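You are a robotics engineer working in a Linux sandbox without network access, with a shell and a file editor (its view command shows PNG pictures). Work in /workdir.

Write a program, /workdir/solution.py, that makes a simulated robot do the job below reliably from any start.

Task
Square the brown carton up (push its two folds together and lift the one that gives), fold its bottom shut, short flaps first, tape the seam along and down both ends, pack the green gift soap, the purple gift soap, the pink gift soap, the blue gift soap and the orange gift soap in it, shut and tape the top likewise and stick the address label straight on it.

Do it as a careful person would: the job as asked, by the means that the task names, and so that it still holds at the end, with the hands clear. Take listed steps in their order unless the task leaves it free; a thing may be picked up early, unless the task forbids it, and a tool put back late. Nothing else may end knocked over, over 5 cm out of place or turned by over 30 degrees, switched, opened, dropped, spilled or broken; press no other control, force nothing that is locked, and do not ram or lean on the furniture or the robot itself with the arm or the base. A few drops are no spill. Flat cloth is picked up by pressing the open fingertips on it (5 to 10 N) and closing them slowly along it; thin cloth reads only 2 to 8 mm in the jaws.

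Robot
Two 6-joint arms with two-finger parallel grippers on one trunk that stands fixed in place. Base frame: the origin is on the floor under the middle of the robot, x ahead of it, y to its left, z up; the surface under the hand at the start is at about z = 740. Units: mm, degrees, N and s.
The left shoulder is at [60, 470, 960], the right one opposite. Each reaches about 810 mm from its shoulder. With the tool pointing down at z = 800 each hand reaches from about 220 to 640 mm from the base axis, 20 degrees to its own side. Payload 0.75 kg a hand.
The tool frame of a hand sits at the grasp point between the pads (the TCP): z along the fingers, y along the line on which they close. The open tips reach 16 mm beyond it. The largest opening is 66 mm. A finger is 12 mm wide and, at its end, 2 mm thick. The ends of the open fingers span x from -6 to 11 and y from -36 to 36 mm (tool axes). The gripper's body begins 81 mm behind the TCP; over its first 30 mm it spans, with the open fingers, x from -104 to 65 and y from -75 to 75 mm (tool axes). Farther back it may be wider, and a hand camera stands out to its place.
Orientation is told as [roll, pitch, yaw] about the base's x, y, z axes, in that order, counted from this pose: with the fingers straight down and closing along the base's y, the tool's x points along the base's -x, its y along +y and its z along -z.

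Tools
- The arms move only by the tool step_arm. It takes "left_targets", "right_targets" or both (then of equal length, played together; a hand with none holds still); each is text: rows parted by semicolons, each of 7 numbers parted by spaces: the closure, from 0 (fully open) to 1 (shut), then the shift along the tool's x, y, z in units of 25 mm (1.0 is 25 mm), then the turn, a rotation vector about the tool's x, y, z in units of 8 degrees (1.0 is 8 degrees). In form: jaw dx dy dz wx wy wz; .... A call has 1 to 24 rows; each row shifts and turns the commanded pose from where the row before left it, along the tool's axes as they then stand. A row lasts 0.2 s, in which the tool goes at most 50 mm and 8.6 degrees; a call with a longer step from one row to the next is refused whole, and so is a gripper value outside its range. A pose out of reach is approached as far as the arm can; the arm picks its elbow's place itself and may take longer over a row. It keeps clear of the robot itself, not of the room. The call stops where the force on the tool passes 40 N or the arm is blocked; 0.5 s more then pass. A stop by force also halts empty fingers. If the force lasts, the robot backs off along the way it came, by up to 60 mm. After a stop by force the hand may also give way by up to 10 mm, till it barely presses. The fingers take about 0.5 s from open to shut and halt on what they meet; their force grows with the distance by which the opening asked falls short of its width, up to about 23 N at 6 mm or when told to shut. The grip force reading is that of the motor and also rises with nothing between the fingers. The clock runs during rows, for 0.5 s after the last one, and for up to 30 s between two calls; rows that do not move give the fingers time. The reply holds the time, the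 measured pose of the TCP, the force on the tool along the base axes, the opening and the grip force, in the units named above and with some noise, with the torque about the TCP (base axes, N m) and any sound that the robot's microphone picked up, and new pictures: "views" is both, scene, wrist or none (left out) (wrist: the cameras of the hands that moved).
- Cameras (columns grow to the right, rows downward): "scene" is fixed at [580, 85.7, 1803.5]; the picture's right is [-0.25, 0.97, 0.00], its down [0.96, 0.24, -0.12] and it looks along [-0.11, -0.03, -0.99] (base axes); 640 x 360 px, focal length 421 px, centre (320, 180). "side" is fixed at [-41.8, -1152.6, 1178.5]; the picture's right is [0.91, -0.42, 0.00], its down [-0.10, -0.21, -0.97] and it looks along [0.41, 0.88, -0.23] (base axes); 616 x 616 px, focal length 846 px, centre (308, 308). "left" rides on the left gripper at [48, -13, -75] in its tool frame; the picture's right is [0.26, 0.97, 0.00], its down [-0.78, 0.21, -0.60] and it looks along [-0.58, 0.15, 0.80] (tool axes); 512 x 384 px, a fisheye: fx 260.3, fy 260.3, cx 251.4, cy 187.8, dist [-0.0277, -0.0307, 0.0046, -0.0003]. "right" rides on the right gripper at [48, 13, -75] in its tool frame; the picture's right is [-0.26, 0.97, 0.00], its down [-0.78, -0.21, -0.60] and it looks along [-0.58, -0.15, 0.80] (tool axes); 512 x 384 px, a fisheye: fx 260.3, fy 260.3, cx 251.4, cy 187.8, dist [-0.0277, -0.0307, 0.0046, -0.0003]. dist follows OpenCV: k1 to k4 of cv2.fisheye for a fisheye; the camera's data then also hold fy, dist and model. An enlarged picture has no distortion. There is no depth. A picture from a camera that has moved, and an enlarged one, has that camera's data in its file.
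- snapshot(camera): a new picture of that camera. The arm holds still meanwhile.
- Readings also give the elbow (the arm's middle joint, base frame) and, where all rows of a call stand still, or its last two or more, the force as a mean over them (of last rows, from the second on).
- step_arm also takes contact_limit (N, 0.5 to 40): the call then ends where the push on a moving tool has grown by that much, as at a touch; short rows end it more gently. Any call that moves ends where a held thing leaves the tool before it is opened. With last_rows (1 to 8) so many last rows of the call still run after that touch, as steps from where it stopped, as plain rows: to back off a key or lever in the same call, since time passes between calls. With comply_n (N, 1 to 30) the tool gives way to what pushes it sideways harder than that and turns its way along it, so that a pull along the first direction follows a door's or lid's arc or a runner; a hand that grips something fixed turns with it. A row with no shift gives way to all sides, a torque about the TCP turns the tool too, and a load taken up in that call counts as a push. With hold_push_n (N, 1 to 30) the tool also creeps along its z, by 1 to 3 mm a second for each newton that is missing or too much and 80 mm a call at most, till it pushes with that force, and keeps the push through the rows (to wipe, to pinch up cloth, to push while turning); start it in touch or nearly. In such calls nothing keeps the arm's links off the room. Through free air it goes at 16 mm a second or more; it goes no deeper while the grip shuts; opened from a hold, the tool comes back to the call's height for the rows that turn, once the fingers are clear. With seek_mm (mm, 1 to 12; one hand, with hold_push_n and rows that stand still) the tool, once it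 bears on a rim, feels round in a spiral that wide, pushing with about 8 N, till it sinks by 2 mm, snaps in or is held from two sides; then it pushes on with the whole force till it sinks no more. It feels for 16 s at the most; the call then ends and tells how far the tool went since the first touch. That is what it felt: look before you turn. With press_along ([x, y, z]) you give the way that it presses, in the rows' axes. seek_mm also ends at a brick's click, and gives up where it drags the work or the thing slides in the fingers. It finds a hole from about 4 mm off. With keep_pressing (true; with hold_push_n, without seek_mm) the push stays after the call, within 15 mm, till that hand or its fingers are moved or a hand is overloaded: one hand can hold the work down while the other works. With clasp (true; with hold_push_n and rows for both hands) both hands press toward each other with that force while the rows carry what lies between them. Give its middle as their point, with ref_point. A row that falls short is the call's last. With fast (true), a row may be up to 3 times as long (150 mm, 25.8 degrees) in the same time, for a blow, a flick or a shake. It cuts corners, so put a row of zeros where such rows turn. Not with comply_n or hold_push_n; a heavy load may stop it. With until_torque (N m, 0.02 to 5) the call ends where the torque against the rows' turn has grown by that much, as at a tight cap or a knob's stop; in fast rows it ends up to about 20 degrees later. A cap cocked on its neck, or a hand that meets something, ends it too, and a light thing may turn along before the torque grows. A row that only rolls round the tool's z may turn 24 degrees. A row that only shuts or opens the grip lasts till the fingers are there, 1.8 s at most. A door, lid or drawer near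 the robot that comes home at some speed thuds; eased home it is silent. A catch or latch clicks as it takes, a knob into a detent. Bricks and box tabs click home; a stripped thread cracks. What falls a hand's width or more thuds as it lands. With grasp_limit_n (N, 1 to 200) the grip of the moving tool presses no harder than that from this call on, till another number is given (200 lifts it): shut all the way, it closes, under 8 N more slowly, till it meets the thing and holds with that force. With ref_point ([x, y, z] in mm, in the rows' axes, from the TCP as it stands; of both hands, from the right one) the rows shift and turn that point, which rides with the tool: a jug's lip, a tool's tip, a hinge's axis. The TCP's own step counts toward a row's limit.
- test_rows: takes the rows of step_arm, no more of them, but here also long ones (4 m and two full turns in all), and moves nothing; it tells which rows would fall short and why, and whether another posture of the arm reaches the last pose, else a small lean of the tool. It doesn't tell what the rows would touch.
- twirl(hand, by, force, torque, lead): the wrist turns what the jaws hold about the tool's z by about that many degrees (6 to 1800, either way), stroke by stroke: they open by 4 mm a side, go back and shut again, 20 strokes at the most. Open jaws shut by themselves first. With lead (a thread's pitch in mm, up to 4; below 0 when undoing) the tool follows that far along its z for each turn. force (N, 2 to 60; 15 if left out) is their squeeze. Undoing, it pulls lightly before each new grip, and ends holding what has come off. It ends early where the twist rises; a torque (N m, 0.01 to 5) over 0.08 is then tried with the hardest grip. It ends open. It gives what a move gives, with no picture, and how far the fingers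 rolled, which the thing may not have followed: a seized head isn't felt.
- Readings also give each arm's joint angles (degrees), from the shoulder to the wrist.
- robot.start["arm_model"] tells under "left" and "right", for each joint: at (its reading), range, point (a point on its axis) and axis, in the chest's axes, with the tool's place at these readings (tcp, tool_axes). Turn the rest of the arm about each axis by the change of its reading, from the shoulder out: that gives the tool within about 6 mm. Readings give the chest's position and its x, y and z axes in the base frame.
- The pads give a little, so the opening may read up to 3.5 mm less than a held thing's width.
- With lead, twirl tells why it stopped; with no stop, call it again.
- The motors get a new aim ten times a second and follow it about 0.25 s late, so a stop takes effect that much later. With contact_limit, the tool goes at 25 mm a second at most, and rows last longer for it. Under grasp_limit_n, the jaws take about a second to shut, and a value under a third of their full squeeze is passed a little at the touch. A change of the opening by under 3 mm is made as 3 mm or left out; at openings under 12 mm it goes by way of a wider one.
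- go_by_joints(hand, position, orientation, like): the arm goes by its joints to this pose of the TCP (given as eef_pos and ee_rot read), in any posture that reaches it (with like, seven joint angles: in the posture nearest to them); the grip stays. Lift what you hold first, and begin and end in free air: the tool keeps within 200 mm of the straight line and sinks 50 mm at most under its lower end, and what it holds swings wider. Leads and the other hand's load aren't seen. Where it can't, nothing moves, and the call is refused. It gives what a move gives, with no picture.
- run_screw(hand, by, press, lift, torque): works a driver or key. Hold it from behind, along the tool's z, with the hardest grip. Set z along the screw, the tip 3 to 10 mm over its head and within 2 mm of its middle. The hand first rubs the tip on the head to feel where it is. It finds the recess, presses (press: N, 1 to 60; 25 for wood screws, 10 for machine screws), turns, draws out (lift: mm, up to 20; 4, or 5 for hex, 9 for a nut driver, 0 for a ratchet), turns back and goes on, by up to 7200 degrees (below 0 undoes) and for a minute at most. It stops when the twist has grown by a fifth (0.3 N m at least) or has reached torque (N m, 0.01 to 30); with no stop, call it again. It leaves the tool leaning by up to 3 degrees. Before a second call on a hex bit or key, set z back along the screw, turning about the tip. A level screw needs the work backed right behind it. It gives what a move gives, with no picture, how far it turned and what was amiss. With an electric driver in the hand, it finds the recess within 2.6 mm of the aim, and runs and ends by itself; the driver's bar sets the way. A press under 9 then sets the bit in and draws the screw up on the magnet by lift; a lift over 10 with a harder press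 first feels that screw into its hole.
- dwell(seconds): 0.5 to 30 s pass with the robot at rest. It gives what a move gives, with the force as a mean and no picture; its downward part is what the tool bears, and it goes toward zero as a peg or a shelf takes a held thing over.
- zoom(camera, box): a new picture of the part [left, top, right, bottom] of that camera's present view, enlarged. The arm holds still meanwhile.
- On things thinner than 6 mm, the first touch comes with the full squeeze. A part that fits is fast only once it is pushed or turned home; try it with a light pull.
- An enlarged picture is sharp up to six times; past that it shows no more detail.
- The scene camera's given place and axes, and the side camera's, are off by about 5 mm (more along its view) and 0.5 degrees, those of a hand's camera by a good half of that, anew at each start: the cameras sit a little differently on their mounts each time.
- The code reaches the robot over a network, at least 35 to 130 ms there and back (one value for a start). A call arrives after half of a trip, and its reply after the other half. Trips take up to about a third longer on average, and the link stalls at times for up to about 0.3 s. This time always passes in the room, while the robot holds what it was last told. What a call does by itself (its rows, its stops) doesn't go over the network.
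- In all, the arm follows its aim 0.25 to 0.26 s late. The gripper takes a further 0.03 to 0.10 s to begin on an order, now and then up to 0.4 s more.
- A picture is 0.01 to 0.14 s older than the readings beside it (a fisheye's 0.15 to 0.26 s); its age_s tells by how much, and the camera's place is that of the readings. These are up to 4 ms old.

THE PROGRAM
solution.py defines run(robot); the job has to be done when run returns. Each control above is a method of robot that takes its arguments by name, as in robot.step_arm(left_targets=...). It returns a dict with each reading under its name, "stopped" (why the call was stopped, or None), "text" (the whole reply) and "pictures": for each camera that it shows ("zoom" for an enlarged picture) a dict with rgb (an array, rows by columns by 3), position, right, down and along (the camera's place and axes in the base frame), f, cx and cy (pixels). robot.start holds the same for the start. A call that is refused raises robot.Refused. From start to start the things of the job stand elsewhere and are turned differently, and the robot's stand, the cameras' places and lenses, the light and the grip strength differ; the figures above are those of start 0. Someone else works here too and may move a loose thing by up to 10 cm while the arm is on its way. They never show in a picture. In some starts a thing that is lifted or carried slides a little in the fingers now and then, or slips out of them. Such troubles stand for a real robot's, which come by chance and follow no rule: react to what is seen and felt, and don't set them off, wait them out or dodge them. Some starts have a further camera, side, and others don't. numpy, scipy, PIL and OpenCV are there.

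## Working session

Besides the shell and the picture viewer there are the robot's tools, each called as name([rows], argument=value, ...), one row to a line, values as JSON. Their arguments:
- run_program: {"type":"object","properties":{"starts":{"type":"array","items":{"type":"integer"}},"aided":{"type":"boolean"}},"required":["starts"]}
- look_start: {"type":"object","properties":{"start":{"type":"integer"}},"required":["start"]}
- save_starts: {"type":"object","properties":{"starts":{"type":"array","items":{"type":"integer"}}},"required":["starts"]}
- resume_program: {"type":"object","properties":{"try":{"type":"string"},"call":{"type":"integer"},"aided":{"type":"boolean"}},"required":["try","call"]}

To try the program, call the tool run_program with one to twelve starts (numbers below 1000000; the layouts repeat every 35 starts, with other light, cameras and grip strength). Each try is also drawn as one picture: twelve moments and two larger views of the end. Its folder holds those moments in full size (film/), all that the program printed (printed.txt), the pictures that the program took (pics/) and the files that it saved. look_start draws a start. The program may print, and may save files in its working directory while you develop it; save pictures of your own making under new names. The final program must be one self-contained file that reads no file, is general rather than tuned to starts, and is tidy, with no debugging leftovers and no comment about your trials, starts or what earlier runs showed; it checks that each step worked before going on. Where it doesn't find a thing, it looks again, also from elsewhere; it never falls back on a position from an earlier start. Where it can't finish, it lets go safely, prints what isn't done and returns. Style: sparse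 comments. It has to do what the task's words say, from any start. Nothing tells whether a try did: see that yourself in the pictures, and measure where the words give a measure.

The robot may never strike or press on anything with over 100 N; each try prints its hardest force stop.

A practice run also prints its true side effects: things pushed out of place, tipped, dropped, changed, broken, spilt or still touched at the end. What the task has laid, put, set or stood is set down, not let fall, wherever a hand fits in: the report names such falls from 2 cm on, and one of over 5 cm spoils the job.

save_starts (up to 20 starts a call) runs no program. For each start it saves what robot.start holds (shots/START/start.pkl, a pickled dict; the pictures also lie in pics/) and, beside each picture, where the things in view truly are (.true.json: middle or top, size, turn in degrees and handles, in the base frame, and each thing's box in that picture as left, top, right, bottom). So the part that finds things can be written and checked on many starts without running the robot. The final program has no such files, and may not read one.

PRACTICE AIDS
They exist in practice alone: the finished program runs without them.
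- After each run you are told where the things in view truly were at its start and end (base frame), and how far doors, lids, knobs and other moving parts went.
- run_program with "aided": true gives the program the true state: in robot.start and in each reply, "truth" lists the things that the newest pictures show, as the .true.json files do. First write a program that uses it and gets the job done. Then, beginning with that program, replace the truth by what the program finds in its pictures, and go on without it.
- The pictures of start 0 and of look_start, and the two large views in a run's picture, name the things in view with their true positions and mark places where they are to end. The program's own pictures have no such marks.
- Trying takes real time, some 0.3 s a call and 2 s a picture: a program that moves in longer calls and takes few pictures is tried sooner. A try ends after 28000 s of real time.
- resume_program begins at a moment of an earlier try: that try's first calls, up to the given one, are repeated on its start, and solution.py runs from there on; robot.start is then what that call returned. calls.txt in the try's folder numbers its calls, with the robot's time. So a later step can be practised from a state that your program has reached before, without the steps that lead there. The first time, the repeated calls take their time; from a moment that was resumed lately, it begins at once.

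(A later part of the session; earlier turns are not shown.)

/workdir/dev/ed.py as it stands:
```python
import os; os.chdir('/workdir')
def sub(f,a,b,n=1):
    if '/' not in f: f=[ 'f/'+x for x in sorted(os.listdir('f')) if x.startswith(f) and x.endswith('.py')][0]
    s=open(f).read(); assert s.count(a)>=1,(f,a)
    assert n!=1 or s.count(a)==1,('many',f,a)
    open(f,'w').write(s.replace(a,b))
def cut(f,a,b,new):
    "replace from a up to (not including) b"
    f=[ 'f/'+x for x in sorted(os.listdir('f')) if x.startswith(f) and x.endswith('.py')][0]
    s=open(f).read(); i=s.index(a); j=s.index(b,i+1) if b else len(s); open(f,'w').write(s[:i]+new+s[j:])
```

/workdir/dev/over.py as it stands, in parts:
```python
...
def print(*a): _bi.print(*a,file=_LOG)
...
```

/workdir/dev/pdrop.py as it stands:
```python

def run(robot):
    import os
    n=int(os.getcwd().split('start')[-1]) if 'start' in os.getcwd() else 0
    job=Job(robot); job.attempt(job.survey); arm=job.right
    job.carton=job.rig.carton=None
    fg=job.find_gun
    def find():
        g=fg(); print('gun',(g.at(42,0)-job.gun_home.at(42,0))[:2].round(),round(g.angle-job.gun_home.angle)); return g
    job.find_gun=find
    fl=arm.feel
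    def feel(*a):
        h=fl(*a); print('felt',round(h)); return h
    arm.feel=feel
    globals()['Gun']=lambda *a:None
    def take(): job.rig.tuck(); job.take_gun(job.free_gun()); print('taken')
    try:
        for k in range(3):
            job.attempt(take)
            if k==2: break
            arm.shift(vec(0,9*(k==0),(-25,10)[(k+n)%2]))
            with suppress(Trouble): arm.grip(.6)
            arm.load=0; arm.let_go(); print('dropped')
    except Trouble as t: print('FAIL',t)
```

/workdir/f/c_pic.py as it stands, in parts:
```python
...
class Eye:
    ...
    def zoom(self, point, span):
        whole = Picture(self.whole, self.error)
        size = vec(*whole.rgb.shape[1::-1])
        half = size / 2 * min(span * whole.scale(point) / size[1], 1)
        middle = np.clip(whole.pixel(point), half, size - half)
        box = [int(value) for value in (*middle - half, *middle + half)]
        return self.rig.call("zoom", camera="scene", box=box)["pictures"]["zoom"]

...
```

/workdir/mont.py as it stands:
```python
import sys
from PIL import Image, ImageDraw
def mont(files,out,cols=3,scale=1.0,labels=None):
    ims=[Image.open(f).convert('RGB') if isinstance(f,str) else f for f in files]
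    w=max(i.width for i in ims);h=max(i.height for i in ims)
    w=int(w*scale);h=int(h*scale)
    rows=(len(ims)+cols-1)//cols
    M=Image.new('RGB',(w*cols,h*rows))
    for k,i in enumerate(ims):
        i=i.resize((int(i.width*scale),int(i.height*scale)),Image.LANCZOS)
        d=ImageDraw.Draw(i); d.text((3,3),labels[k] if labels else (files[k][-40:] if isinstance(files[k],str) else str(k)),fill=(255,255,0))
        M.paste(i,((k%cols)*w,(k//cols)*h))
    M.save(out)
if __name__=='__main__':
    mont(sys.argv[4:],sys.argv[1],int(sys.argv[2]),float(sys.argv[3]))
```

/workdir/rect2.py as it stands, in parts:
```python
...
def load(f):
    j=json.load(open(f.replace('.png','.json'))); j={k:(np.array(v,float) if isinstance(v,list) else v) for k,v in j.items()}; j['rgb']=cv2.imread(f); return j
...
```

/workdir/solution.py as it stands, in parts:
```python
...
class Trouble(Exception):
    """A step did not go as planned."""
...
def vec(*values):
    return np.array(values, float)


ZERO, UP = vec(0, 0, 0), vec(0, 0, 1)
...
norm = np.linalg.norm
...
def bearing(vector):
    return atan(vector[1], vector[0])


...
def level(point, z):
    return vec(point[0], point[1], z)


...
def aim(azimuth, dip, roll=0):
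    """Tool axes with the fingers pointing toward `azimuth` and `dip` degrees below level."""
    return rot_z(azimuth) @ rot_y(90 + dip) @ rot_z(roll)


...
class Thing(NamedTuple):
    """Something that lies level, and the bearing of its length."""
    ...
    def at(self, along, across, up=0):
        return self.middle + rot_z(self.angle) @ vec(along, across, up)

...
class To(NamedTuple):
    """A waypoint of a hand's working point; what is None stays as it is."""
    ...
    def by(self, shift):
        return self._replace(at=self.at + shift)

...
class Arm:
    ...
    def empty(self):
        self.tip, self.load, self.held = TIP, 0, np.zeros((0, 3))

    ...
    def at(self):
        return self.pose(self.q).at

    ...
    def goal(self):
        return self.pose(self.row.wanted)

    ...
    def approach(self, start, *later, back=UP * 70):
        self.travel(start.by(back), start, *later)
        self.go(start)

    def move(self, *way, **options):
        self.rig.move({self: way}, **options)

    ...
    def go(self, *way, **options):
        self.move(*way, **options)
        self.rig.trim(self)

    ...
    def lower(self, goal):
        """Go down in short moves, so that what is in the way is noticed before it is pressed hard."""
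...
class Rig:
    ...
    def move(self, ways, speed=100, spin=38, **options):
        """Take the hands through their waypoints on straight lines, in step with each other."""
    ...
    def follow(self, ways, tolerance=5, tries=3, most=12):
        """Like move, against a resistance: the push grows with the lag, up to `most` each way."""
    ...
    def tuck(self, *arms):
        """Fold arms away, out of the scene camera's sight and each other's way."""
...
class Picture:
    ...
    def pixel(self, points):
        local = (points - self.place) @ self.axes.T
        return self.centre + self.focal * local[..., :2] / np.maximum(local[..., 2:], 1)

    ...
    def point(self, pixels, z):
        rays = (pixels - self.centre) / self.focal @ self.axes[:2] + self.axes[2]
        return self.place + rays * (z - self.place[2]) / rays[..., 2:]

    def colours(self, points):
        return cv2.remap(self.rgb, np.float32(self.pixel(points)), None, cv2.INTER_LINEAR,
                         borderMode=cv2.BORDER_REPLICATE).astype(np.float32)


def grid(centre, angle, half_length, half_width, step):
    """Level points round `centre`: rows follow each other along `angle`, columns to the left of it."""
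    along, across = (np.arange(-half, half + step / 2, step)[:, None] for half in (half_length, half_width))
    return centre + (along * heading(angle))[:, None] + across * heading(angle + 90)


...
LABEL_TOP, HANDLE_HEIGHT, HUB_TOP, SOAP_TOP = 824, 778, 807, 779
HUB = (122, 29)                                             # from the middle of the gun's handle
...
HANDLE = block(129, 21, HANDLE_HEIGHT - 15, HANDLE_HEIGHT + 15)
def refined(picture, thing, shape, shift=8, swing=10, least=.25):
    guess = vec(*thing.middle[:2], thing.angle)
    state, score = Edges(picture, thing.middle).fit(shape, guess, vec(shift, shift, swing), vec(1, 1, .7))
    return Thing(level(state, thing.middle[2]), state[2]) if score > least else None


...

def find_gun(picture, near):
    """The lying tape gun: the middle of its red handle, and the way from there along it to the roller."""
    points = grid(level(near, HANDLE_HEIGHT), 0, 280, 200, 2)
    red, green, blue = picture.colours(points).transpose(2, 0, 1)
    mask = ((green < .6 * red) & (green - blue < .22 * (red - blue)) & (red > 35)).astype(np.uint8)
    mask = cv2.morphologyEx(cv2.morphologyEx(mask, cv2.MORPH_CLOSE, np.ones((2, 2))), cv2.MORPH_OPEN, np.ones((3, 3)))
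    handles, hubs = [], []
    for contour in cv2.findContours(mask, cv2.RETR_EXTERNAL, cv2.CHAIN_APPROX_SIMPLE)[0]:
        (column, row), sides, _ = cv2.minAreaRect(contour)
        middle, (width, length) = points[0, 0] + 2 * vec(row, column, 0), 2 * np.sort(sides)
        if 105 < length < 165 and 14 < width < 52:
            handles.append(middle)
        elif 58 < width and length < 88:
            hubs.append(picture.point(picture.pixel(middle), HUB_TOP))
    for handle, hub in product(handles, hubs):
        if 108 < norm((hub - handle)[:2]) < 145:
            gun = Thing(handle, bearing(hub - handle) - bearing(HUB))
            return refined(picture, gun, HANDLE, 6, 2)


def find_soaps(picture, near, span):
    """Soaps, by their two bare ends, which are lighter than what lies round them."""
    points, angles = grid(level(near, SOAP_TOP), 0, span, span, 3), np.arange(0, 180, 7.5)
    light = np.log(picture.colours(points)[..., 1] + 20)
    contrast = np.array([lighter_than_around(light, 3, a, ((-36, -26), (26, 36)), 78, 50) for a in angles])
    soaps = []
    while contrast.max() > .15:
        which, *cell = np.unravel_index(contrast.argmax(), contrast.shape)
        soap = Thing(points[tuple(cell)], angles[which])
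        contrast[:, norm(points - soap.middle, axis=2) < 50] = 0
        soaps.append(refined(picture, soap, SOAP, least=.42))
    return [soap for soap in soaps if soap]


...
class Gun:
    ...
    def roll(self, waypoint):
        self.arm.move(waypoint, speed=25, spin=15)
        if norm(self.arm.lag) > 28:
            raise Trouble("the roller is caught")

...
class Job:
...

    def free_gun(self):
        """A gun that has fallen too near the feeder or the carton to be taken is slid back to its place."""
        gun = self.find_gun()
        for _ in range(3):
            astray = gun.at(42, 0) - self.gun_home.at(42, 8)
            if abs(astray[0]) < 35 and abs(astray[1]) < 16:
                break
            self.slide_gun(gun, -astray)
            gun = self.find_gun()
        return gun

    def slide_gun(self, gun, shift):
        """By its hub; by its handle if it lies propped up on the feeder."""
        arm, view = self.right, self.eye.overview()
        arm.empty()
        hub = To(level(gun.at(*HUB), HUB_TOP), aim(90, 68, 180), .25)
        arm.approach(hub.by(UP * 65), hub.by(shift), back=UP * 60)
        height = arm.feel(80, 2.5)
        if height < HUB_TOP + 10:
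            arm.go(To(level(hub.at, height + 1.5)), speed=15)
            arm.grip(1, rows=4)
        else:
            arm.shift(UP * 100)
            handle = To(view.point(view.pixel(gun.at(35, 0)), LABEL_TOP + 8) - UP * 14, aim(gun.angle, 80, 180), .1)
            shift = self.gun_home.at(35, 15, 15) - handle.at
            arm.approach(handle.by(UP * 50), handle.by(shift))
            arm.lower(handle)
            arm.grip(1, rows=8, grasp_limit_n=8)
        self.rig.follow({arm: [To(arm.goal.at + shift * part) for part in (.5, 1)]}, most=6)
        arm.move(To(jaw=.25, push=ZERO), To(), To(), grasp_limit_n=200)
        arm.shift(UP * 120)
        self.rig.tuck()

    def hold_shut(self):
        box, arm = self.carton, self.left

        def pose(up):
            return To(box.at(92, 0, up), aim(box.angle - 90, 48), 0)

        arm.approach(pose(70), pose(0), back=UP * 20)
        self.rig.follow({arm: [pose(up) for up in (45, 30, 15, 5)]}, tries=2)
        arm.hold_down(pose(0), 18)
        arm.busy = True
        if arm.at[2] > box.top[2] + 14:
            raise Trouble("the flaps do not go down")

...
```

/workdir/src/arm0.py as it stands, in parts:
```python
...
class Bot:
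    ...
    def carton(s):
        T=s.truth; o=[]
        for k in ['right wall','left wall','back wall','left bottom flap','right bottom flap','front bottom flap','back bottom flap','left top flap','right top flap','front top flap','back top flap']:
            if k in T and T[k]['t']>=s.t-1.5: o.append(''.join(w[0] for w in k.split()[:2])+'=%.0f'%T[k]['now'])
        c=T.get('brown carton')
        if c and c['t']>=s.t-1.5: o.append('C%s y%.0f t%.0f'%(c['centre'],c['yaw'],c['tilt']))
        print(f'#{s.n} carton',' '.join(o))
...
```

run_program(starts=[193,199,200,202,205,207,197,206], aided=true)

```text
start 193: the program ran to its end; ended at 341 s after 259 calls; force stops 0; side effects: tape gun is still touched; picture: runs/157_start193/film.png
truly, at the start (base frame, mm): brown carton middle [345.0, 71.0, 742.0], turned -87.0 degrees; green gift soap middle [391.0, 398.0, 764.0], turned -86.0 degrees; brown carton inside top [306.0, 69.0, 818.0], turned -87.0 degrees; purple gift soap middle [393.0, 288.0, 764.0], turned -93.0 degrees; pink gift soap middle [476.0, 399.0, 764.0], turned -91.0 degrees; blue gift soap middle [478.0, 289.0, 764.0], turned -84.0 degrees; orange gift soap middle [562.0, 345.0, 764.0], turned -87.0 degrees; address label middle [331.0, -425.0, 824.0], turned -93.0 degrees; brown carton back bottom flap middle [270.0, -83.0, 751.0], turned to 0.0 degrees (shut 90.0, open 0.0); soap board middle [477.0, 344.0, 744.0], turned -89.0 degrees; brown carton back wall middle [353.0, -78.0, 751.0], turned to 178.0 degrees (shut 90.0, open 0.0); brown carton front bottom flap middle [262.0, 67.0, 742.0], turned to 0.0 degrees (shut 90.0, open 0.0); brown carton left bottom flap middle [264.0, 102.0, 748.0], turned to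 0.0 degrees (shut 90.0, open 0.0); brown carton left wall middle [344.0, 106.0, 748.0], turned to 2.0 degrees (shut 90.0, open 0.0); brown carton back top flap middle [437.0, -74.0, 751.0], turned to 0.0 degrees (shut 90.0, open 0.0); brown carton front top flap middle [429.0, 76.0, 742.0], turned to 0.0 degrees (shut 90.0, open 0.0)
truly, at the end (base frame, mm): brown carton middle [345.0, 71.0, 742.0], turned -87.0 degrees; green gift soap middle [391.0, 398.0, 764.0], turned -86.0 degrees; brown carton inside top [306.0, 69.0, 818.0], turned -87.0 degrees; purple gift soap middle [393.0, 288.0, 764.0], turned -93.0 degrees; pink gift soap middle [476.0, 399.0, 764.0], turned -91.0 degrees; blue gift soap middle [478.0, 289.0, 764.0], turned -84.0 degrees; orange gift soap middle [562.0, 345.0, 764.0], turned -87.0 degrees; address label middle [331.0, -425.0, 824.0], turned -93.0 degrees; red tape gun middle [462.0, -326.0, 946.0], turned -18.0 degrees; label feeder middle [357.0, -426.0, 786.0], turned -93.0 degrees; tape board middle [414.0, -363.0, 744.0], turned -93.0 degrees; brown carton right wall middle [355.0, -114.0, 744.0], turned to 2.0 degrees (shut 90.0, open 0.0); brown carton right top flap middle [435.0, -109.0, 744.0], turned to -0.0 degrees (shut 90.0, open 0.0); brown carton back wall middle [353.0, -78.0, 751.0], turned to 178.0 degrees (shut 90.0, open 0.0); brown carton back top flap middle [437.0, -74.0, 751.0], turned to 0.0 degrees (shut 90.0, open 0.0); brown carton back bottom flap middle [270.0, -83.0, 751.0], turned to 0.0 degrees (shut 90.0, open 0.0)
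truly, parts that move: brown carton back bottom flap turns from 90 (shut) to 0 (open) degrees: 0 at the start, 0 to 0 on the way, 0 at the end; brown carton back wall turns from 90 (shut) to 0 (open) degrees: 178 at the start, 178 to 178 on the way, 178 at the end; brown carton front bottom flap turns from 90 (shut) to 0 (open) degrees: 0 at the start, 0 to 0 on the way, 0 at the end; brown carton left bottom flap turns from 90 (shut) to 0 (open) degrees: 0 at the start, 0 to 0 on the way, 0 at the end; brown carton left wall turns from 90 (shut) to 0 (open) degrees: 2 at the start, 2 to 2 on the way, 2 at the end; brown carton back top flap turns from 90 (shut) to 0 (open) degrees: 0 at the start, 0 to 0 on the way, 0 at the end; brown carton front top flap turns from 90 (shut) to 0 (open) degrees: 0 at the start, 0 to 0 on the way, 0 at the end; brown carton left top flap turns from 90 (shut) to 0 (open) degrees: 0 at the start, 0 to 0 on the way, 0 at the end
gun [-0. -0.] 0
taken
dropped
gun [-75.  14.] -14
felt 807
gun [-1.  1.] -11
taken
dropped
gun [ -4. -13.] -13
felt 807
gun [ -0. -11.] -9
felt 807
gun [-1. -4.] -9
taken

start 199: the program ran to its end; ended at 393 s after 293 calls; force stops 0; side effects: tape gun is still touched; picture: runs/157_start199/film.png
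truly, at the start (base frame, mm): brown carton middle [362.0, 90.0, 742.0], turned -76.0 degrees; green gift soap middle [381.0, 406.0, 764.0], turned -88.0 degrees; brown carton inside top [324.0, 80.0, 818.0], turned -76.0 degrees; purple gift soap middle [379.0, 296.0, 764.0], turned -95.0 degrees; pink gift soap middle [466.0, 404.0, 764.0], turned -93.0 degrees; blue gift soap middle [464.0, 294.0, 764.0], turned -86.0 degrees; orange gift soap middle [550.0, 348.0, 764.0], turned -89.0 degrees; address label middle [318.0, -402.0, 824.0], turned -93.0 degrees; brown carton front bottom flap middle [281.0, 69.0, 742.0], turned to 0.0 degrees (shut 90.0, open 0.0); brown carton left bottom flap middle [276.0, 105.0, 748.0], turned to 0.0 degrees (shut 90.0, open 0.0); brown carton back bottom flap middle [317.0, -76.0, 751.0], turned to 0.0 degrees (shut 90.0, open 0.0); brown carton left wall middle [354.0, 124.0, 748.0], turned to 2.0 degrees (shut 90.0, open 0.0); brown carton back wall middle [398.0, -56.0, 751.0], turned to 178.0 degrees (shut 90.0, open 0.0); brown carton front top flap middle [444.0, 110.0, 742.0], turned to 0.0 degrees (shut 90.0, open 0.0); brown carton left top flap middle [431.0, 143.0, 748.0], turned to 0.0 degrees (shut 90.0, open 0.0); brown carton back top flap middle [479.0, -36.0, 751.0], turned to 0.0 degrees (shut 90.0, open 0.0)
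truly, at the end (base frame, mm): brown carton middle [362.0, 90.0, 742.0], turned -76.0 degrees; green gift soap middle [381.0, 406.0, 764.0], turned -88.0 degrees; brown carton inside top [324.0, 80.0, 818.0], turned -76.0 degrees; purple gift soap middle [379.0, 296.0, 764.0], turned -95.0 degrees; pink gift soap middle [466.0, 404.0, 764.0], turned -93.0 degrees; blue gift soap middle [464.0, 294.0, 764.0], turned -86.0 degrees; orange gift soap middle [550.0, 348.0, 764.0], turned -89.0 degrees; address label middle [318.0, -402.0, 824.0], turned -93.0 degrees; red tape gun middle [451.0, -301.0, 950.0], turned -17.0 degrees; label feeder middle [344.0, -403.0, 786.0], turned -93.0 degrees; tape board middle [402.0, -340.0, 744.0], turned -93.0 degrees; brown carton right bottom flap middle [329.0, -109.0, 744.0], turned to -0.0 degrees (shut 90.0, open 0.0); brown carton right wall middle [406.0, -90.0, 744.0], turned to 2.0 degrees (shut 90.0, open 0.0); brown carton back bottom flap middle [317.0, -76.0, 751.0], turned to 0.0 degrees (shut 90.0, open 0.0); brown carton back wall middle [398.0, -56.0, 751.0], turned to 178.0 degrees (shut 90.0, open 0.0); brown carton right top flap middle [484.0, -71.0, 744.0], turned to -0.0 degrees (shut 90.0, open 0.0)
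truly, parts that move: brown carton front bottom flap turns from 90 (shut) to 0 (open) degrees: 0 at the start, 0 to 0 on the way, 0 at the end; brown carton left bottom flap turns from 90 (shut) to 0 (open) degrees: 0 at the start, 0 to 0 on the way, 0 at the end; brown carton back bottom flap turns from 90 (shut) to 0 (open) degrees: 0 at the start, 0 to 0 on the way, 0 at the end; brown carton left wall turns from 90 (shut) to 0 (open) degrees: 2 at the start, 2 to 2 on the way, 2 at the end; brown carton back wall turns from 90 (shut) to 0 (open) degrees: 178 at the start, 178 to 178 on the way, 178 at the end; brown carton front top flap turns from 90 (shut) to 0 (open) degrees: 0 at the start, 0 to 0 on the way, 0 at the end; brown carton left top flap turns from 90 (shut) to 0 (open) degrees: 0 at the start, 0 to 0 on the way, 0 at the end; brown carton back top flap turns from 90 (shut) to 0 (open) degrees: 0 at the start, 0 to 0 on the way, 0 at the end
gun [-0.  0.] 0
taken
dropped
gun [-58.  -8.] -3
felt 804
gun [-4.  9.] -4
taken
dropped
gun [ -9. -11.] -9
felt 804
gun [-4. -7.] -8
felt 787
Trying again: stopped in row 4 (right hand): the held thing left the tool; the commanded pose is now the measured one
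gun [-2. -9.] -8
felt 804
gun [-1. -5.] -7
taken

start 200: the program ran to its end; ended at 294 s after 214 calls; force stops 0; side effects: tape gun is still touched; picture: runs/157_start200/film.png
truly, at the start (base frame, mm): brown carton middle [398.0, 137.0, 742.0], turned -85.0 degrees; green gift soap middle [392.0, 437.0, 764.0], turned -88.0 degrees; brown carton inside top [359.0, 134.0, 818.0], turned -85.0 degrees; purple gift soap middle [390.0, 327.0, 764.0], turned -95.0 degrees; pink gift soap middle [477.0, 436.0, 764.0], turned -93.0 degrees; blue gift soap middle [475.0, 326.0, 764.0], turned -86.0 degrees; orange gift soap middle [561.0, 379.0, 764.0], turned -89.0 degrees; address label middle [331.0, -388.0, 824.0], turned -90.0 degrees; brown carton back bottom flap middle [327.0, -19.0, 751.0], turned to 0.0 degrees (shut 90.0, open 0.0); brown carton right bottom flap middle [334.0, -54.0, 744.0], turned to -0.0 degrees (shut 90.0, open 0.0); brown carton front bottom flap middle [315.0, 130.0, 742.0], turned to 0.0 degrees (shut 90.0, open 0.0); brown carton back wall middle [411.0, -12.0, 751.0], turned to 178.0 degrees (shut 90.0, open 0.0); brown carton left bottom flap middle [316.0, 165.0, 748.0], turned to 0.0 degrees (shut 90.0, open 0.0); brown carton right wall middle [414.0, -48.0, 744.0], turned to 2.0 degrees (shut 90.0, open 0.0); brown carton left wall middle [395.0, 172.0, 748.0], turned to 2.0 degrees (shut 90.0, open 0.0); brown carton back top flap middle [494.0, -5.0, 751.0], turned to 0.0 degrees (shut 90.0, open 0.0)
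truly, at the end (base frame, mm): brown carton middle [398.0, 137.0, 742.0], turned -85.0 degrees; green gift soap middle [392.0, 437.0, 764.0], turned -88.0 degrees; brown carton inside top [359.0, 134.0, 818.0], turned -85.0 degrees; purple gift soap middle [390.0, 327.0, 764.0], turned -95.0 degrees; pink gift soap middle [477.0, 436.0, 764.0], turned -93.0 degrees; blue gift soap middle [475.0, 326.0, 764.0], turned -86.0 degrees; orange gift soap middle [561.0, 379.0, 764.0], turned -89.0 degrees; address label middle [331.0, -388.0, 824.0], turned -90.0 degrees; red tape gun middle [450.0, -260.0, 954.0], turned -4.0 degrees; label feeder middle [357.0, -388.0, 786.0], turned -90.0 degrees; tape board middle [411.0, -322.0, 744.0], turned -90.0 degrees; brown carton right wall middle [414.0, -48.0, 744.0], turned to 2.0 degrees (shut 90.0, open 0.0); brown carton right bottom flap middle [334.0, -54.0, 744.0], turned to -0.0 degrees (shut 90.0, open 0.0); brown carton right top flap middle [493.0, -41.0, 744.0], turned to -0.0 degrees (shut 90.0, open 0.0); brown carton back wall middle [411.0, -12.0, 751.0], turned to 178.0 degrees (shut 90.0, open 0.0); brown carton back bottom flap middle [327.0, -19.0, 751.0], turned to 0.0 degrees (shut 90.0, open 0.0)
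truly, parts that move: brown carton back bottom flap turns from 90 (shut) to 0 (open) degrees: 0 at the start, 0 to 0 on the way, 0 at the end; brown carton right bottom flap turns from 90 (shut) to 0 (open) degrees: -0 at the start, -0 to -0 on the way, -0 at the end; brown carton front bottom flap turns from 90 (shut) to 0 (open) degrees: 0 at the start, 0 to 0 on the way, 0 at the end; brown carton back wall turns from 90 (shut) to 0 (open) degrees: 178 at the start, 178 to 178 on the way, 178 at the end; brown carton left bottom flap turns from 90 (shut) to 0 (open) degrees: 0 at the start, 0 to 0 on the way, 0 at the end; brown carton right wall turns from 90 (shut) to 0 (open) degrees: 2 at the start, 2 to 2 on the way, 2 at the end; brown carton left wall turns from 90 (shut) to 0 (open) degrees: 2 at the start, 2 to 2 on the way, 2 at the end; brown carton back top flap turns from 90 (shut) to 0 (open) degrees: 0 at the start, 0 to 0 on the way, 0 at the end
gun [0. 0.] 0
taken
dropped
gun [-50.   1.] -14
felt 803
gun [0. 6.] -12
taken
dropped
gun [-53. -14.] -2
felt 804
gun [-4. 12.] -3
taken

start 202: the program ran to its end; ended at 206 s after 133 calls; force stops 0; side effects: tape gun is still touched; picture: runs/157_start202/film.png
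truly, at the start (base frame, mm): brown carton middle [356.0, -56.0, 742.0], turned -88.0 degrees; green gift soap middle [308.0, 305.0, 764.0], turned -93.0 degrees; brown carton inside top [317.0, -57.0, 818.0], turned -88.0 degrees; purple gift soap middle [296.0, 196.0, 764.0], turned -100.0 degrees; pink gift soap middle [393.0, 296.0, 764.0], turned -98.0 degrees; blue gift soap middle [380.0, 186.0, 764.0], turned -91.0 degrees; orange gift soap middle [471.0, 231.0, 764.0], turned -94.0 degrees; address label middle [335.0, -521.0, 824.0], turned -90.0 degrees; brown carton back wall middle [361.0, -205.0, 751.0], turned to 178.0 degrees (shut 90.0, open 0.0); brown carton left wall middle [355.0, -21.0, 748.0], turned to 2.0 degrees (shut 90.0, open 0.0); brown carton front bottom flap middle [273.0, -58.0, 742.0], turned to 0.0 degrees (shut 90.0, open 0.0); brown carton left bottom flap middle [275.0, -23.0, 748.0], turned to 0.0 degrees (shut 90.0, open 0.0); brown carton back bottom flap middle [278.0, -208.0, 751.0], turned to 0.0 degrees (shut 90.0, open 0.0); soap board middle [386.0, 241.0, 744.0], turned -96.0 degrees; brown carton front top flap middle [440.0, -53.0, 742.0], turned to 0.0 degrees (shut 90.0, open 0.0); brown carton left top flap middle [435.0, -18.0, 748.0], turned to 0.0 degrees (shut 90.0, open 0.0)
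truly, at the end (base frame, mm): brown carton middle [356.0, -56.0, 742.0], turned -88.0 degrees; green gift soap middle [308.0, 305.0, 764.0], turned -93.0 degrees; brown carton inside top [317.0, -57.0, 818.0], turned -88.0 degrees; purple gift soap middle [296.0, 196.0, 764.0], turned -100.0 degrees; pink gift soap middle [393.0, 296.0, 764.0], turned -98.0 degrees; blue gift soap middle [380.0, 186.0, 764.0], turned -91.0 degrees; orange gift soap middle [471.0, 231.0, 764.0], turned -94.0 degrees; address label middle [335.0, -521.0, 824.0], turned -90.0 degrees; label feeder middle [361.0, -521.0, 786.0], turned -90.0 degrees; red tape gun middle [329.0, -366.0, 800.0], turned -10.0 degrees
truly, parts that move: brown carton back wall turns from 90 (shut) to 0 (open) degrees: 178 at the start, 178 to 178 on the way, 178 at the end; brown carton left wall turns from 90 (shut) to 0 (open) degrees: 2 at the start, 2 to 2 on the way, 2 at the end; brown carton front bottom flap turns from 90 (shut) to 0 (open) degrees: 0 at the start, 0 to 0 on the way, 0 at the end; brown carton left bottom flap turns from 90 (shut) to 0 (open) degrees: 0 at the start, 0 to 0 on the way, 0 at the end; brown carton back bottom flap turns from 90 (shut) to 0 (open) degrees: 0 at the start, 0 to 0 on the way, 0 at the end; brown carton front top flap turns from 90 (shut) to 0 (open) degrees: 0 at the start, 0 to 0 on the way, 0 at the end; brown carton left top flap turns from 90 (shut) to 0 (open) degrees: 0 at the start, 0 to 0 on the way, 0 at the end; brown carton back top flap turns from 90 (shut) to 0 (open) degrees: 0 at the start, 0 to 0 on the way, 0 at the end
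gun [-0.  0.] 0
taken
dropped
gun [-30.  -7.] -12
taken
dropped
Trying again: the tape gun was not found
Trying again: the tape gun was not found
Trying again: the tape gun was not found
FAIL the tape gun was not found

start 205: the program ran to its end; ended at 177 s after 115 calls; force stops 0; side effects: tape gun is still touched; picture: runs/157_start205/film.png
truly, at the start (base frame, mm): brown carton middle [351.0, 55.0, 742.0], turned -100.0 degrees; green gift soap middle [346.0, 420.0, 764.0], turned -103.0 degrees; brown carton inside top [312.0, 62.0, 818.0], turned -100.0 degrees; purple gift soap middle [316.0, 314.0, 764.0], turned -110.0 degrees; pink gift soap middle [428.0, 397.0, 764.0], turned -108.0 degrees; blue gift soap middle [397.0, 291.0, 764.0], turned -101.0 degrees; orange gift soap middle [494.0, 321.0, 764.0], turned -104.0 degrees; address label middle [329.0, -418.0, 824.0], turned -88.0 degrees; brown carton front bottom flap middle [268.0, 70.0, 742.0], turned to 0.0 degrees (shut 90.0, open 0.0); brown carton left bottom flap middle [278.0, 104.0, 748.0], turned to 0.0 degrees (shut 90.0, open 0.0); brown carton left wall middle [357.0, 90.0, 748.0], turned to 2.0 degrees (shut 90.0, open 0.0); brown carton back bottom flap middle [242.0, -78.0, 751.0], turned to 0.0 degrees (shut 90.0, open 0.0); brown carton back wall middle [325.0, -92.0, 751.0], turned to 178.0 degrees (shut 90.0, open 0.0); brown carton front top flap middle [433.0, 41.0, 742.0], turned to 0.0 degrees (shut 90.0, open 0.0); brown carton left top flap middle [436.0, 76.0, 748.0], turned to 0.0 degrees (shut 90.0, open 0.0); brown carton back top flap middle [408.0, -107.0, 751.0], turned to 0.0 degrees (shut 90.0, open 0.0)
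truly, at the end (base frame, mm): brown carton middle [351.0, 55.0, 742.0], turned -100.0 degrees; green gift soap middle [346.0, 420.0, 764.0], turned -103.0 degrees; brown carton inside top [312.0, 62.0, 818.0], turned -100.0 degrees; purple gift soap middle [316.0, 314.0, 764.0], turned -110.0 degrees; pink gift soap middle [428.0, 397.0, 764.0], turned -108.0 degrees; blue gift soap middle [397.0, 291.0, 764.0], turned -101.0 degrees; orange gift soap middle [494.0, 321.0, 764.0], turned -104.0 degrees; address label middle [330.0, -418.0, 824.0], turned -88.0 degrees; label feeder middle [356.0, -418.0, 786.0], turned -88.0 degrees
truly, parts that move: brown carton front bottom flap turns from 90 (shut) to 0 (open) degrees: 0 at the start, 0 to 0 on the way, 0 at the end; brown carton left bottom flap turns from 90 (shut) to 0 (open) degrees: 0 at the start, 0 to 0 on the way, 0 at the end; brown carton left wall turns from 90 (shut) to 0 (open) degrees: 2 at the start, 2 to 2 on the way, 2 at the end; brown carton back bottom flap turns from 90 (shut) to 0 (open) degrees: 0 at the start, 0 to 0 on the way, 0 at the end; brown carton back wall turns from 90 (shut) to 0 (open) degrees: 178 at the start, 178 to 178 on the way, 178 at the end; brown carton front top flap turns from 90 (shut) to 0 (open) degrees: 0 at the start, 0 to 0 on the way, 0 at the end; brown carton left top flap turns from 90 (shut) to 0 (open) degrees: 0 at the start, 0 to 0 on the way, 0 at the end; brown carton back top flap turns from 90 (shut) to 0 (open) degrees: 0 at the start, 0 to 0 on the way, 0 at the end
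gun [-0.  0.] 0
taken
dropped
Trying again: the tape gun was not found
Trying again: the tape gun was not found
Trying again: the tape gun was not found
FAIL the tape gun was not found

start 207: the program ran to its end; ended at 168 s after 106 calls; force stops 0; side effects: none; picture: runs/157_start207/film.png
truly, at the start (base frame, mm): brown carton middle [394.0, 62.0, 742.0], turned -86.0 degrees; green gift soap middle [302.0, 261.0, 764.0], turned -6.0 degrees; brown carton inside top [354.0, 59.0, 818.0], turned -86.0 degrees; purple gift soap middle [411.0, 245.0, 764.0], turned -13.0 degrees; pink gift soap middle [315.0, 345.0, 764.0], turned -11.0 degrees; blue gift soap middle [423.0, 329.0, 764.0], turned -4.0 degrees; orange gift soap middle [382.0, 421.0, 764.0], turned -7.0 degrees; address label middle [319.0, -400.0, 824.0], turned -91.0 degrees; brown carton front bottom flap middle [310.0, 56.0, 742.0], turned to 0.0 degrees (shut 90.0, open 0.0); brown carton left bottom flap middle [311.0, 91.0, 748.0], turned to 0.0 degrees (shut 90.0, open 0.0); brown carton back bottom flap middle [322.0, -94.0, 751.0], turned to 0.0 degrees (shut 90.0, open 0.0); brown carton left wall middle [391.0, 97.0, 748.0], turned to 2.0 degrees (shut 90.0, open 0.0); brown carton back wall middle [405.0, -87.0, 751.0], turned to 178.0 degrees (shut 90.0, open 0.0); soap board middle [369.0, 337.0, 744.0], turned -9.0 degrees; brown carton left top flap middle [471.0, 103.0, 748.0], turned to 0.0 degrees (shut 90.0, open 0.0); brown carton front top flap middle [477.0, 69.0, 742.0], turned to 0.0 degrees (shut 90.0, open 0.0)
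truly, at the end (base frame, mm): brown carton middle [394.0, 62.0, 742.0], turned -86.0 degrees; green gift soap middle [302.0, 261.0, 764.0], turned -6.0 degrees; brown carton inside top [354.0, 59.0, 818.0], turned -86.0 degrees; purple gift soap middle [411.0, 245.0, 764.0], turned -13.0 degrees; pink gift soap middle [315.0, 345.0, 764.0], turned -11.0 degrees; blue gift soap middle [423.0, 329.0, 764.0], turned -4.0 degrees; orange gift soap middle [382.0, 421.0, 764.0], turned -7.0 degrees; address label middle [319.0, -400.0, 824.0], turned -91.0 degrees; label feeder middle [345.0, -400.0, 786.0], turned -91.0 degrees
truly, parts that move: brown carton front bottom flap turns from 90 (shut) to 0 (open) degrees: 0 at the start, 0 to 0 on the way, 0 at the end; brown carton left bottom flap turns from 90 (shut) to 0 (open) degrees: 0 at the start, 0 to 0 on the way, 0 at the end; brown carton back bottom flap turns from 90 (shut) to 0 (open) degrees: 0 at the start, 0 to 0 on the way, 0 at the end; brown carton left wall turns from 90 (shut) to 0 (open) degrees: 2 at the start, 2 to 2 on the way, 2 at the end; brown carton back wall turns from 90 (shut) to 0 (open) degrees: 178 at the start, 178 to 178 on the way, 178 at the end; brown carton left top flap turns from 90 (shut) to 0 (open) degrees: 0 at the start, 0 to 0 on the way, 0 at the end; brown carton front top flap turns from 90 (shut) to 0 (open) degrees: 0 at the start, 0 to 0 on the way, 0 at the end; brown carton back top flap turns from 90 (shut) to 0 (open) degrees: -0 at the start, -0 to -0 on the way, -0 at the end
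gun [ 0. -0.] 0
taken
dropped
Trying again: the tape gun was not found
Trying again: the tape gun was not found
Trying again: the tape gun was not found
FAIL the tape gun was not found

start 197: the program ran to its end; ended at 340 s after 259 calls; force stops 0; side effects: tape gun is still touched; picture: runs/157_start197/film.png
truly, at the start (base frame, mm): brown carton middle [441.0, 105.0, 742.0], turned -68.0 degrees; green gift soap middle [533.0, 450.0, 764.0], turned -75.0 degrees; brown carton inside top [404.0, 90.0, 818.0], turned -68.0 degrees; purple gift soap middle [556.0, 342.0, 764.0], turned -82.0 degrees; pink gift soap middle [616.0, 468.0, 764.0], turned -80.0 degrees; blue gift soap middle [639.0, 360.0, 764.0], turned -73.0 degrees; orange gift soap middle [711.0, 432.0, 764.0], turned -76.0 degrees; address label middle [419.0, -387.0, 824.0], turned -90.0 degrees; brown carton back bottom flap middle [420.0, -66.0, 751.0], turned to 0.0 degrees (shut 90.0, open 0.0); brown carton front bottom flap middle [363.0, 73.0, 742.0], turned to 0.0 degrees (shut 90.0, open 0.0); brown carton left bottom flap middle [353.0, 107.0, 748.0], turned to 0.0 degrees (shut 90.0, open 0.0); brown carton back wall middle [498.0, -34.0, 751.0], turned to 178.0 degrees (shut 90.0, open 0.0); brown carton left wall middle [427.0, 137.0, 748.0], turned to 2.0 degrees (shut 90.0, open 0.0); brown carton back top flap middle [575.0, -2.0, 751.0], turned to 0.0 degrees (shut 90.0, open 0.0); brown carton front top flap middle [518.0, 137.0, 742.0], turned to 0.0 degrees (shut 90.0, open 0.0); brown carton left top flap middle [501.0, 168.0, 748.0], turned to 0.0 degrees (shut 90.0, open 0.0)
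truly, at the end (base frame, mm): brown carton middle [441.0, 105.0, 742.0], turned -68.0 degrees; green gift soap middle [533.0, 450.0, 764.0], turned -75.0 degrees; brown carton inside top [404.0, 90.0, 818.0], turned -68.0 degrees; purple gift soap middle [556.0, 342.0, 764.0], turned -82.0 degrees; pink gift soap middle [616.0, 468.0, 764.0], turned -80.0 degrees; blue gift soap middle [639.0, 360.0, 764.0], turned -73.0 degrees; orange gift soap middle [711.0, 432.0, 764.0], turned -76.0 degrees; address label middle [419.0, -387.0, 824.0], turned -90.0 degrees; red tape gun middle [544.0, -273.0, 954.0], turned -13.0 degrees; label feeder middle [445.0, -387.0, 786.0], turned -90.0 degrees; tape board middle [499.0, -321.0, 744.0], turned -90.0 degrees; brown carton right bottom flap middle [437.0, -97.0, 744.0], turned to -0.0 degrees (shut 90.0, open 0.0); brown carton right wall middle [511.0, -66.0, 744.0], turned to 2.0 degrees (shut 90.0, open 0.0); brown carton back bottom flap middle [420.0, -66.0, 751.0], turned to 0.0 degrees (shut 90.0, open 0.0); brown carton back wall middle [498.0, -34.0, 751.0], turned to 178.0 degrees (shut 90.0, open 0.0); brown carton right top flap middle [585.0, -36.0, 744.0], turned to -0.0 degrees (shut 90.0, open 0.0)
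truly, parts that move: brown carton back bottom flap turns from 90 (shut) to 0 (open) degrees: 0 at the start, 0 to 0 on the way, 0 at the end; brown carton front bottom flap turns from 90 (shut) to 0 (open) degrees: 0 at the start, 0 to 0 on the way, 0 at the end; brown carton left bottom flap turns from 90 (shut) to 0 (open) degrees: 0 at the start, 0 to 0 on the way, 0 at the end; brown carton back wall turns from 90 (shut) to 0 (open) degrees: 178 at the start, 178 to 178 on the way, 178 at the end; brown carton left wall turns from 90 (shut) to 0 (open) degrees: 2 at the start, 2 to 2 on the way, 2 at the end; brown carton back top flap turns from 90 (shut) to 0 (open) degrees: 0 at the start, 0 to 0 on the way, 0 at the end; brown carton front top flap turns from 90 (shut) to 0 (open) degrees: 0 at the start, 0 to 0 on the way, 0 at the end; brown carton left top flap turns from 90 (shut) to 0 (open) degrees: 0 at the start, 0 to 0 on the way, 0 at the end
gun [ 0. -0.] 0
taken
dropped
gun [-62.   6.] -13
felt 806
gun [-5.  5.] -10
taken
dropped
gun [-44.  -1.] -12
felt 806
gun [-44.  -1.] -12
felt 806
gun [-6.  5.] -11
taken

start 206: the program ran to its end; ended at 358 s after 263 calls; force stops 0; side effects: tape gun is still touched; picture: runs/157_start206/film.png
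truly, at the start (base frame, mm): brown carton middle [412.0, 133.0, 742.0], turned -71.0 degrees; green gift soap middle [567.0, 324.0, 764.0], turned 6.0 degrees; brown carton inside top [375.0, 120.0, 818.0], turned -71.0 degrees; purple gift soap middle [677.0, 330.0, 764.0], turned -1.0 degrees; pink gift soap middle [562.0, 409.0, 764.0], turned 1.0 degrees; blue gift soap middle [672.0, 415.0, 764.0], turned 8.0 degrees; orange gift soap middle [612.0, 497.0, 764.0], turned 5.0 degrees; address label middle [385.0, -371.0, 824.0], turned -90.0 degrees; brown carton back bottom flap middle [381.0, -36.0, 751.0], turned to 0.0 degrees (shut 90.0, open 0.0); brown carton right bottom flap middle [397.0, -68.0, 744.0], turned to -0.0 degrees (shut 90.0, open 0.0); brown carton back wall middle [461.0, -9.0, 751.0], turned to 178.0 degrees (shut 90.0, open 0.0); brown carton right wall middle [472.0, -42.0, 744.0], turned to 2.0 degrees (shut 90.0, open 0.0); brown carton front bottom flap middle [333.0, 106.0, 742.0], turned to 0.0 degrees (shut 90.0, open 0.0); brown carton left bottom flap middle [325.0, 141.0, 748.0], turned to 0.0 degrees (shut 90.0, open 0.0); brown carton left wall middle [401.0, 167.0, 748.0], turned to 2.0 degrees (shut 90.0, open 0.0); brown carton back top flap middle [540.0, 19.0, 751.0], turned to 0.0 degrees (shut 90.0, open 0.0)
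truly, at the end (base frame, mm): brown carton middle [412.0, 133.0, 742.0], turned -71.0 degrees; green gift soap middle [567.0, 324.0, 764.0], turned 6.0 degrees; brown carton inside top [375.0, 120.0, 818.0], turned -71.0 degrees; purple gift soap middle [677.0, 330.0, 764.0], turned -1.0 degrees; pink gift soap middle [562.0, 409.0, 764.0], turned 1.0 degrees; blue gift soap middle [672.0, 415.0, 764.0], turned 8.0 degrees; orange gift soap middle [612.0, 497.0, 764.0], turned 5.0 degrees; address label middle [386.0, -371.0, 824.0], turned -90.0 degrees; red tape gun middle [509.0, -267.0, 955.0], turned -20.0 degrees; label feeder middle [412.0, -371.0, 786.0], turned -90.0 degrees; tape board middle [465.0, -305.0, 744.0], turned -90.0 degrees; brown carton right bottom flap middle [397.0, -68.0, 744.0], turned to -0.0 degrees (shut 90.0, open 0.0); brown carton right wall middle [472.0, -42.0, 744.0], turned to 2.0 degrees (shut 90.0, open 0.0); brown carton back bottom flap middle [381.0, -36.0, 751.0], turned to 0.0 degrees (shut 90.0, open 0.0); brown carton back wall middle [461.0, -9.0, 751.0], turned to 178.0 degrees (shut 90.0, open 0.0); brown carton right top flap middle [548.0, -16.0, 744.0], turned to -0.0 degrees (shut 90.0, open 0.0)
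truly, parts that move: brown carton back bottom flap turns from 90 (shut) to 0 (open) degrees: 0 at the start, 0 to 0 on the way, 0 at the end; brown carton right bottom flap turns from 90 (shut) to 0 (open) degrees: -0 at the start, -0 to -0 on the way, -0 at the end; brown carton back wall turns from 90 (shut) to 0 (open) degrees: 178 at the start, 178 to 178 on the way, 178 at the end; brown carton right wall turns from 90 (shut) to 0 (open) degrees: 2 at the start, 2 to 2 on the way, 2 at the end; brown carton front bottom flap turns from 90 (shut) to 0 (open) degrees: 0 at the start, 0 to 0 on the way, 0 at the end; brown carton left bottom flap turns from 90 (shut) to 0 (open) degrees: 0 at the start, 0 to 0 on the way, 0 at the end; brown carton left wall turns from 90 (shut) to 0 (open) degrees: 2 at the start, 2 to 2 on the way, 2 at the end; brown carton back top flap turns from 90 (shut) to 0 (open) degrees: 0 at the start, 0 to 0 on the way, 0 at the end
gun [-0.  0.] 0
taken
dropped
gun [-46.  12.] -20
felt 804
Trying again: stopped in row 2 (right hand): the held thing left the tool; the commanded pose is now the measured one
gun [-44.  12.] -20
felt 804
gun [-1.  7.] -19
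taken
dropped
gun [-71.  38.] -20
felt 814
gun [-0.  8.] -20
taken
```

```bash
cd /workdir && python3 -c "
from mont import mont; import glob
P=[];N=[]
for s in (202,205,207):
    L=sorted(glob.glob(f'runs/157_start{s}/pics/*zoom.png'),key=lambda p:int(p.split('/')[-1].split('_')[0]))[-3:]; P+=L; N+=[f'{s} '+p.split('/')[-1] for p in L]
mont(P,'v/a.png',3,.62,N)"
```

```text
(no output)
```

View /workdir/v/a.png

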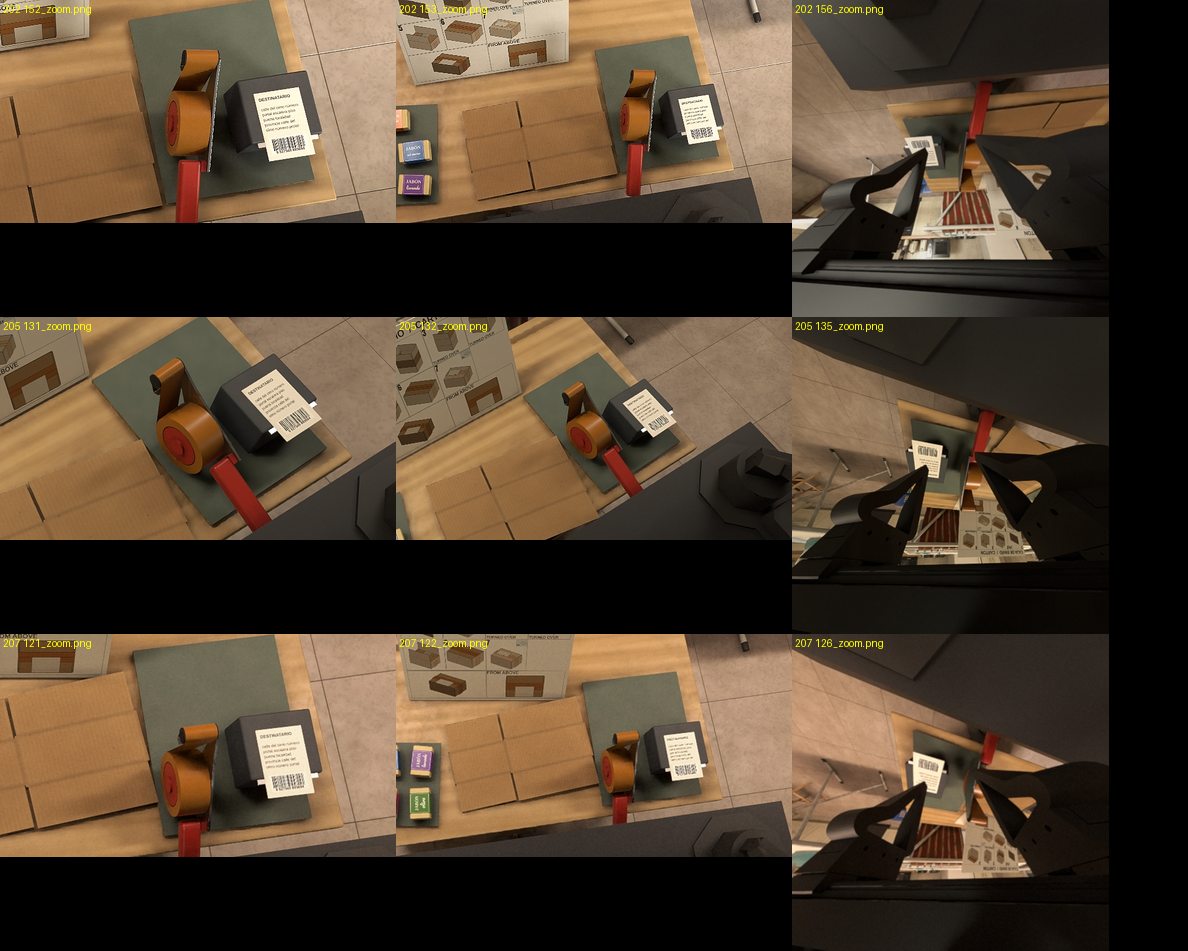

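```bash
cd /workdir/dev && python3 - <<'E'
from ed import *
cut('e','def find_gun(picture, near):','def find_soaps','''def red_patches(picture, near):
    """The place, width and length of each red patch, taken to be as high as `near`."""
    points, patches = grid(near, 0, 280, 200, 2), []
    red, green, blue = picture.colours(points).transpose(2, 0, 1)
    mask = ((green < .6 * red) & (green - blue < .22 * (red - blue)) & (red > 35)).astype(np.uint8)
    mask = cv2.morphologyEx(cv2.morphologyEx(mask, cv2.MORPH_CLOSE, np.ones((2, 2))), cv2.MORPH_OPEN, np.ones((3, 3)))
    for contour in cv2.findContours(mask, cv2.RETR_EXTERNAL, cv2.CHAIN_APPROX_SIMPLE)[0]:
        (column, row), sides, slant = cv2.minAreaRect(contour)
        angle = (90 * (sides[0] <= sides[1]) - slant) % 180 - 90
        patches.append((Thing(points[0, 0] + 2 * vec(row, column, 0), angle), *2 * np.sort(sides)))
    return patches


def find_gun(picture, near):
    """The lying tape gun: the middle of its red handle, and the way from there along it to the roller."""
    handles, hubs = [], []
    for patch, width, length in red_patches(picture, level(near, HANDLE_HEIGHT)):
        if 105 < length < 165 and 14 < width < 52:
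            handles.append(patch.middle)
        elif 58 < width and length < 88:
            hubs.append(picture.point(picture.pixel(patch.middle), HUB_TOP))
    for handle, hub in product(handles, hubs):
        if 108 < norm((hub - handle)[:2]) < 145:
            gun = Thing(handle, bearing(hub - handle) - bearing(HUB))
            return refined(picture, gun, HANDLE, 6, 2)


def find_raised_handle(picture, near):
    """The front end of the handle of a gun that does not lie flat."""
    ends = [Thing(patch.at(length / 2, 0), patch.angle) for patch, width, length in red_patches(picture, level(near, 820))
            if 22 < width < 52 and length > 1.2 * width]
    return min(ends, key=lambda end: end.middle[0], default=None)


''')
cut('g','    def free_gun(self):','    def hold_shut','''    def free_gun(self):
        """A gun that has slipped and fallen is laid back in its place, clear of the feeder and the carton."""
        for _ in range(5):
            try:
                gun = self.find_gun()
            except Trouble:
                self.tip_gun_over()
                continue
            astray = gun.at(42, 0) - self.gun_home.at(42, 8)
            if abs(astray[0]) < 35 and abs(astray[1]) < 16:
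                return gun
            self.slide_gun(gun, -astray)
        raise Trouble("the gun is not in its place")

    def find_handle(self):
        near = self.gun_home.middle
        return self.eye.find("the tape gun", lambda picture: find_raised_handle(picture, near), near, 420)

    def tip_gun_over(self):
        """It may have come to stand on its roll."""
        handle, arm = self.find_handle(), self.right
        arm.empty()
        behind, over = (To(handle.at(57, across, 12), aim(90, 75, 180), 1) for across in (55, -22))
        arm.approach(behind.by(UP * 50), behind, over)
        arm.lower(behind)
        arm.move(over, speed=30)
        arm.shift(UP * 120)
        self.rig.tuck()

    def slide_gun(self, gun, shift):
        """By its hub; by its handle if it lies propped up on the feeder."""
        handle, arm = self.find_handle(), self.right
        arm.empty()
        hub = To(level(gun.at(*HUB), HUB_TOP), aim(90, 68, 180), .25)
        arm.approach(hub.by(UP * 65), hub.by(shift), back=UP * 60)
        height = arm.feel(80, 2.5)
        if height < HUB_TOP + 10:
            arm.go(To(level(hub.at, height + 1.5)), speed=15)
            arm.grip(1, rows=4)
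        else:
            arm.shift(UP * 100)
            grip = To(handle.at(-30, 0, -8), aim(handle.angle, 80, 180), .1)
            shift = self.gun_home.at(39, 15, 15) - grip.at
            arm.approach(grip.by(UP * 50), grip.by(shift))
            arm.lower(grip)
            arm.grip(1, rows=8, grasp_limit_n=8)
        self.rig.follow({arm: [To(arm.goal.at + shift * part) for part in (.5, 1)]}, most=6)
        arm.move(To(jaw=.25, push=ZERO), To(), To(), grasp_limit_n=200)
        arm.shift(UP * 120)
        self.rig.tuck()

''')
E
cat > t_rh.py <<'E'
from tl import *
import json
for s,n,lab in ((202,152,(335,-521)),(202,153,(335,-521)),(205,132,(329,-418)),(207,122,(319,-400)),(0,1132,(331,-425))):
    f=f'/workdir/runs/157_start{s}/pics/{n}_zoom' if s else '/workdir/runs/153_start193/pics/1132_zoom'
    p=Picture(dict(json.load(open(f+'.json')),rgb=cv2.imread(f+'.png')[...,::-1].copy())); near=vec(*lab,778)+(0,109,0)
    h=find_raised_handle(p,near); print(s,h.middle-vec(*lab,0),h.angle,[(round(w),round(l),round(t.angle)) for t,w,l in red_patches(p,level(near,820))],find_gun(p,near))
E
python3 t_rh.py; cd /workdir; sed -i 's/^    fl=arm.feel/    fh=job.find_handle\n    def findh():\n        g=fh(); print("handle",(g.middle-job.gun_home.at(69,0))[:2].round(),round(g.angle)); return g\n    job.find_handle=findh\n    fl=arm.feel/' dev/pdrop.py; cat f/*.py dev/pdrop.py > solution.py; python3 -m py_compile solution.py
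```

```text
202 [-24.9 157.5 820. ] -14.03624439239502 [(14, 71, -14), (47, 267, -14)] None
202 [-23.9 157.3 820. ] -15.945395469665527 [(14, 66, -16), (46, 132, -16)] None
205 [ 80. 184. 820.] 0.0 [(34, 74, 0), (54, 129, -3)] None
207 [-65.7 163.7 820. ] -10.619654655456543 [(18, 64, 0), (48, 76, -11)] None
0 [-17.1 107.7 820. ] -21.037511825561523 [(68, 72, 0), (41, 136, -21)] Thing(middle=array([ 249.7, -311.4,  778. ]), angle=np.float64(-8.635338434207766))
```

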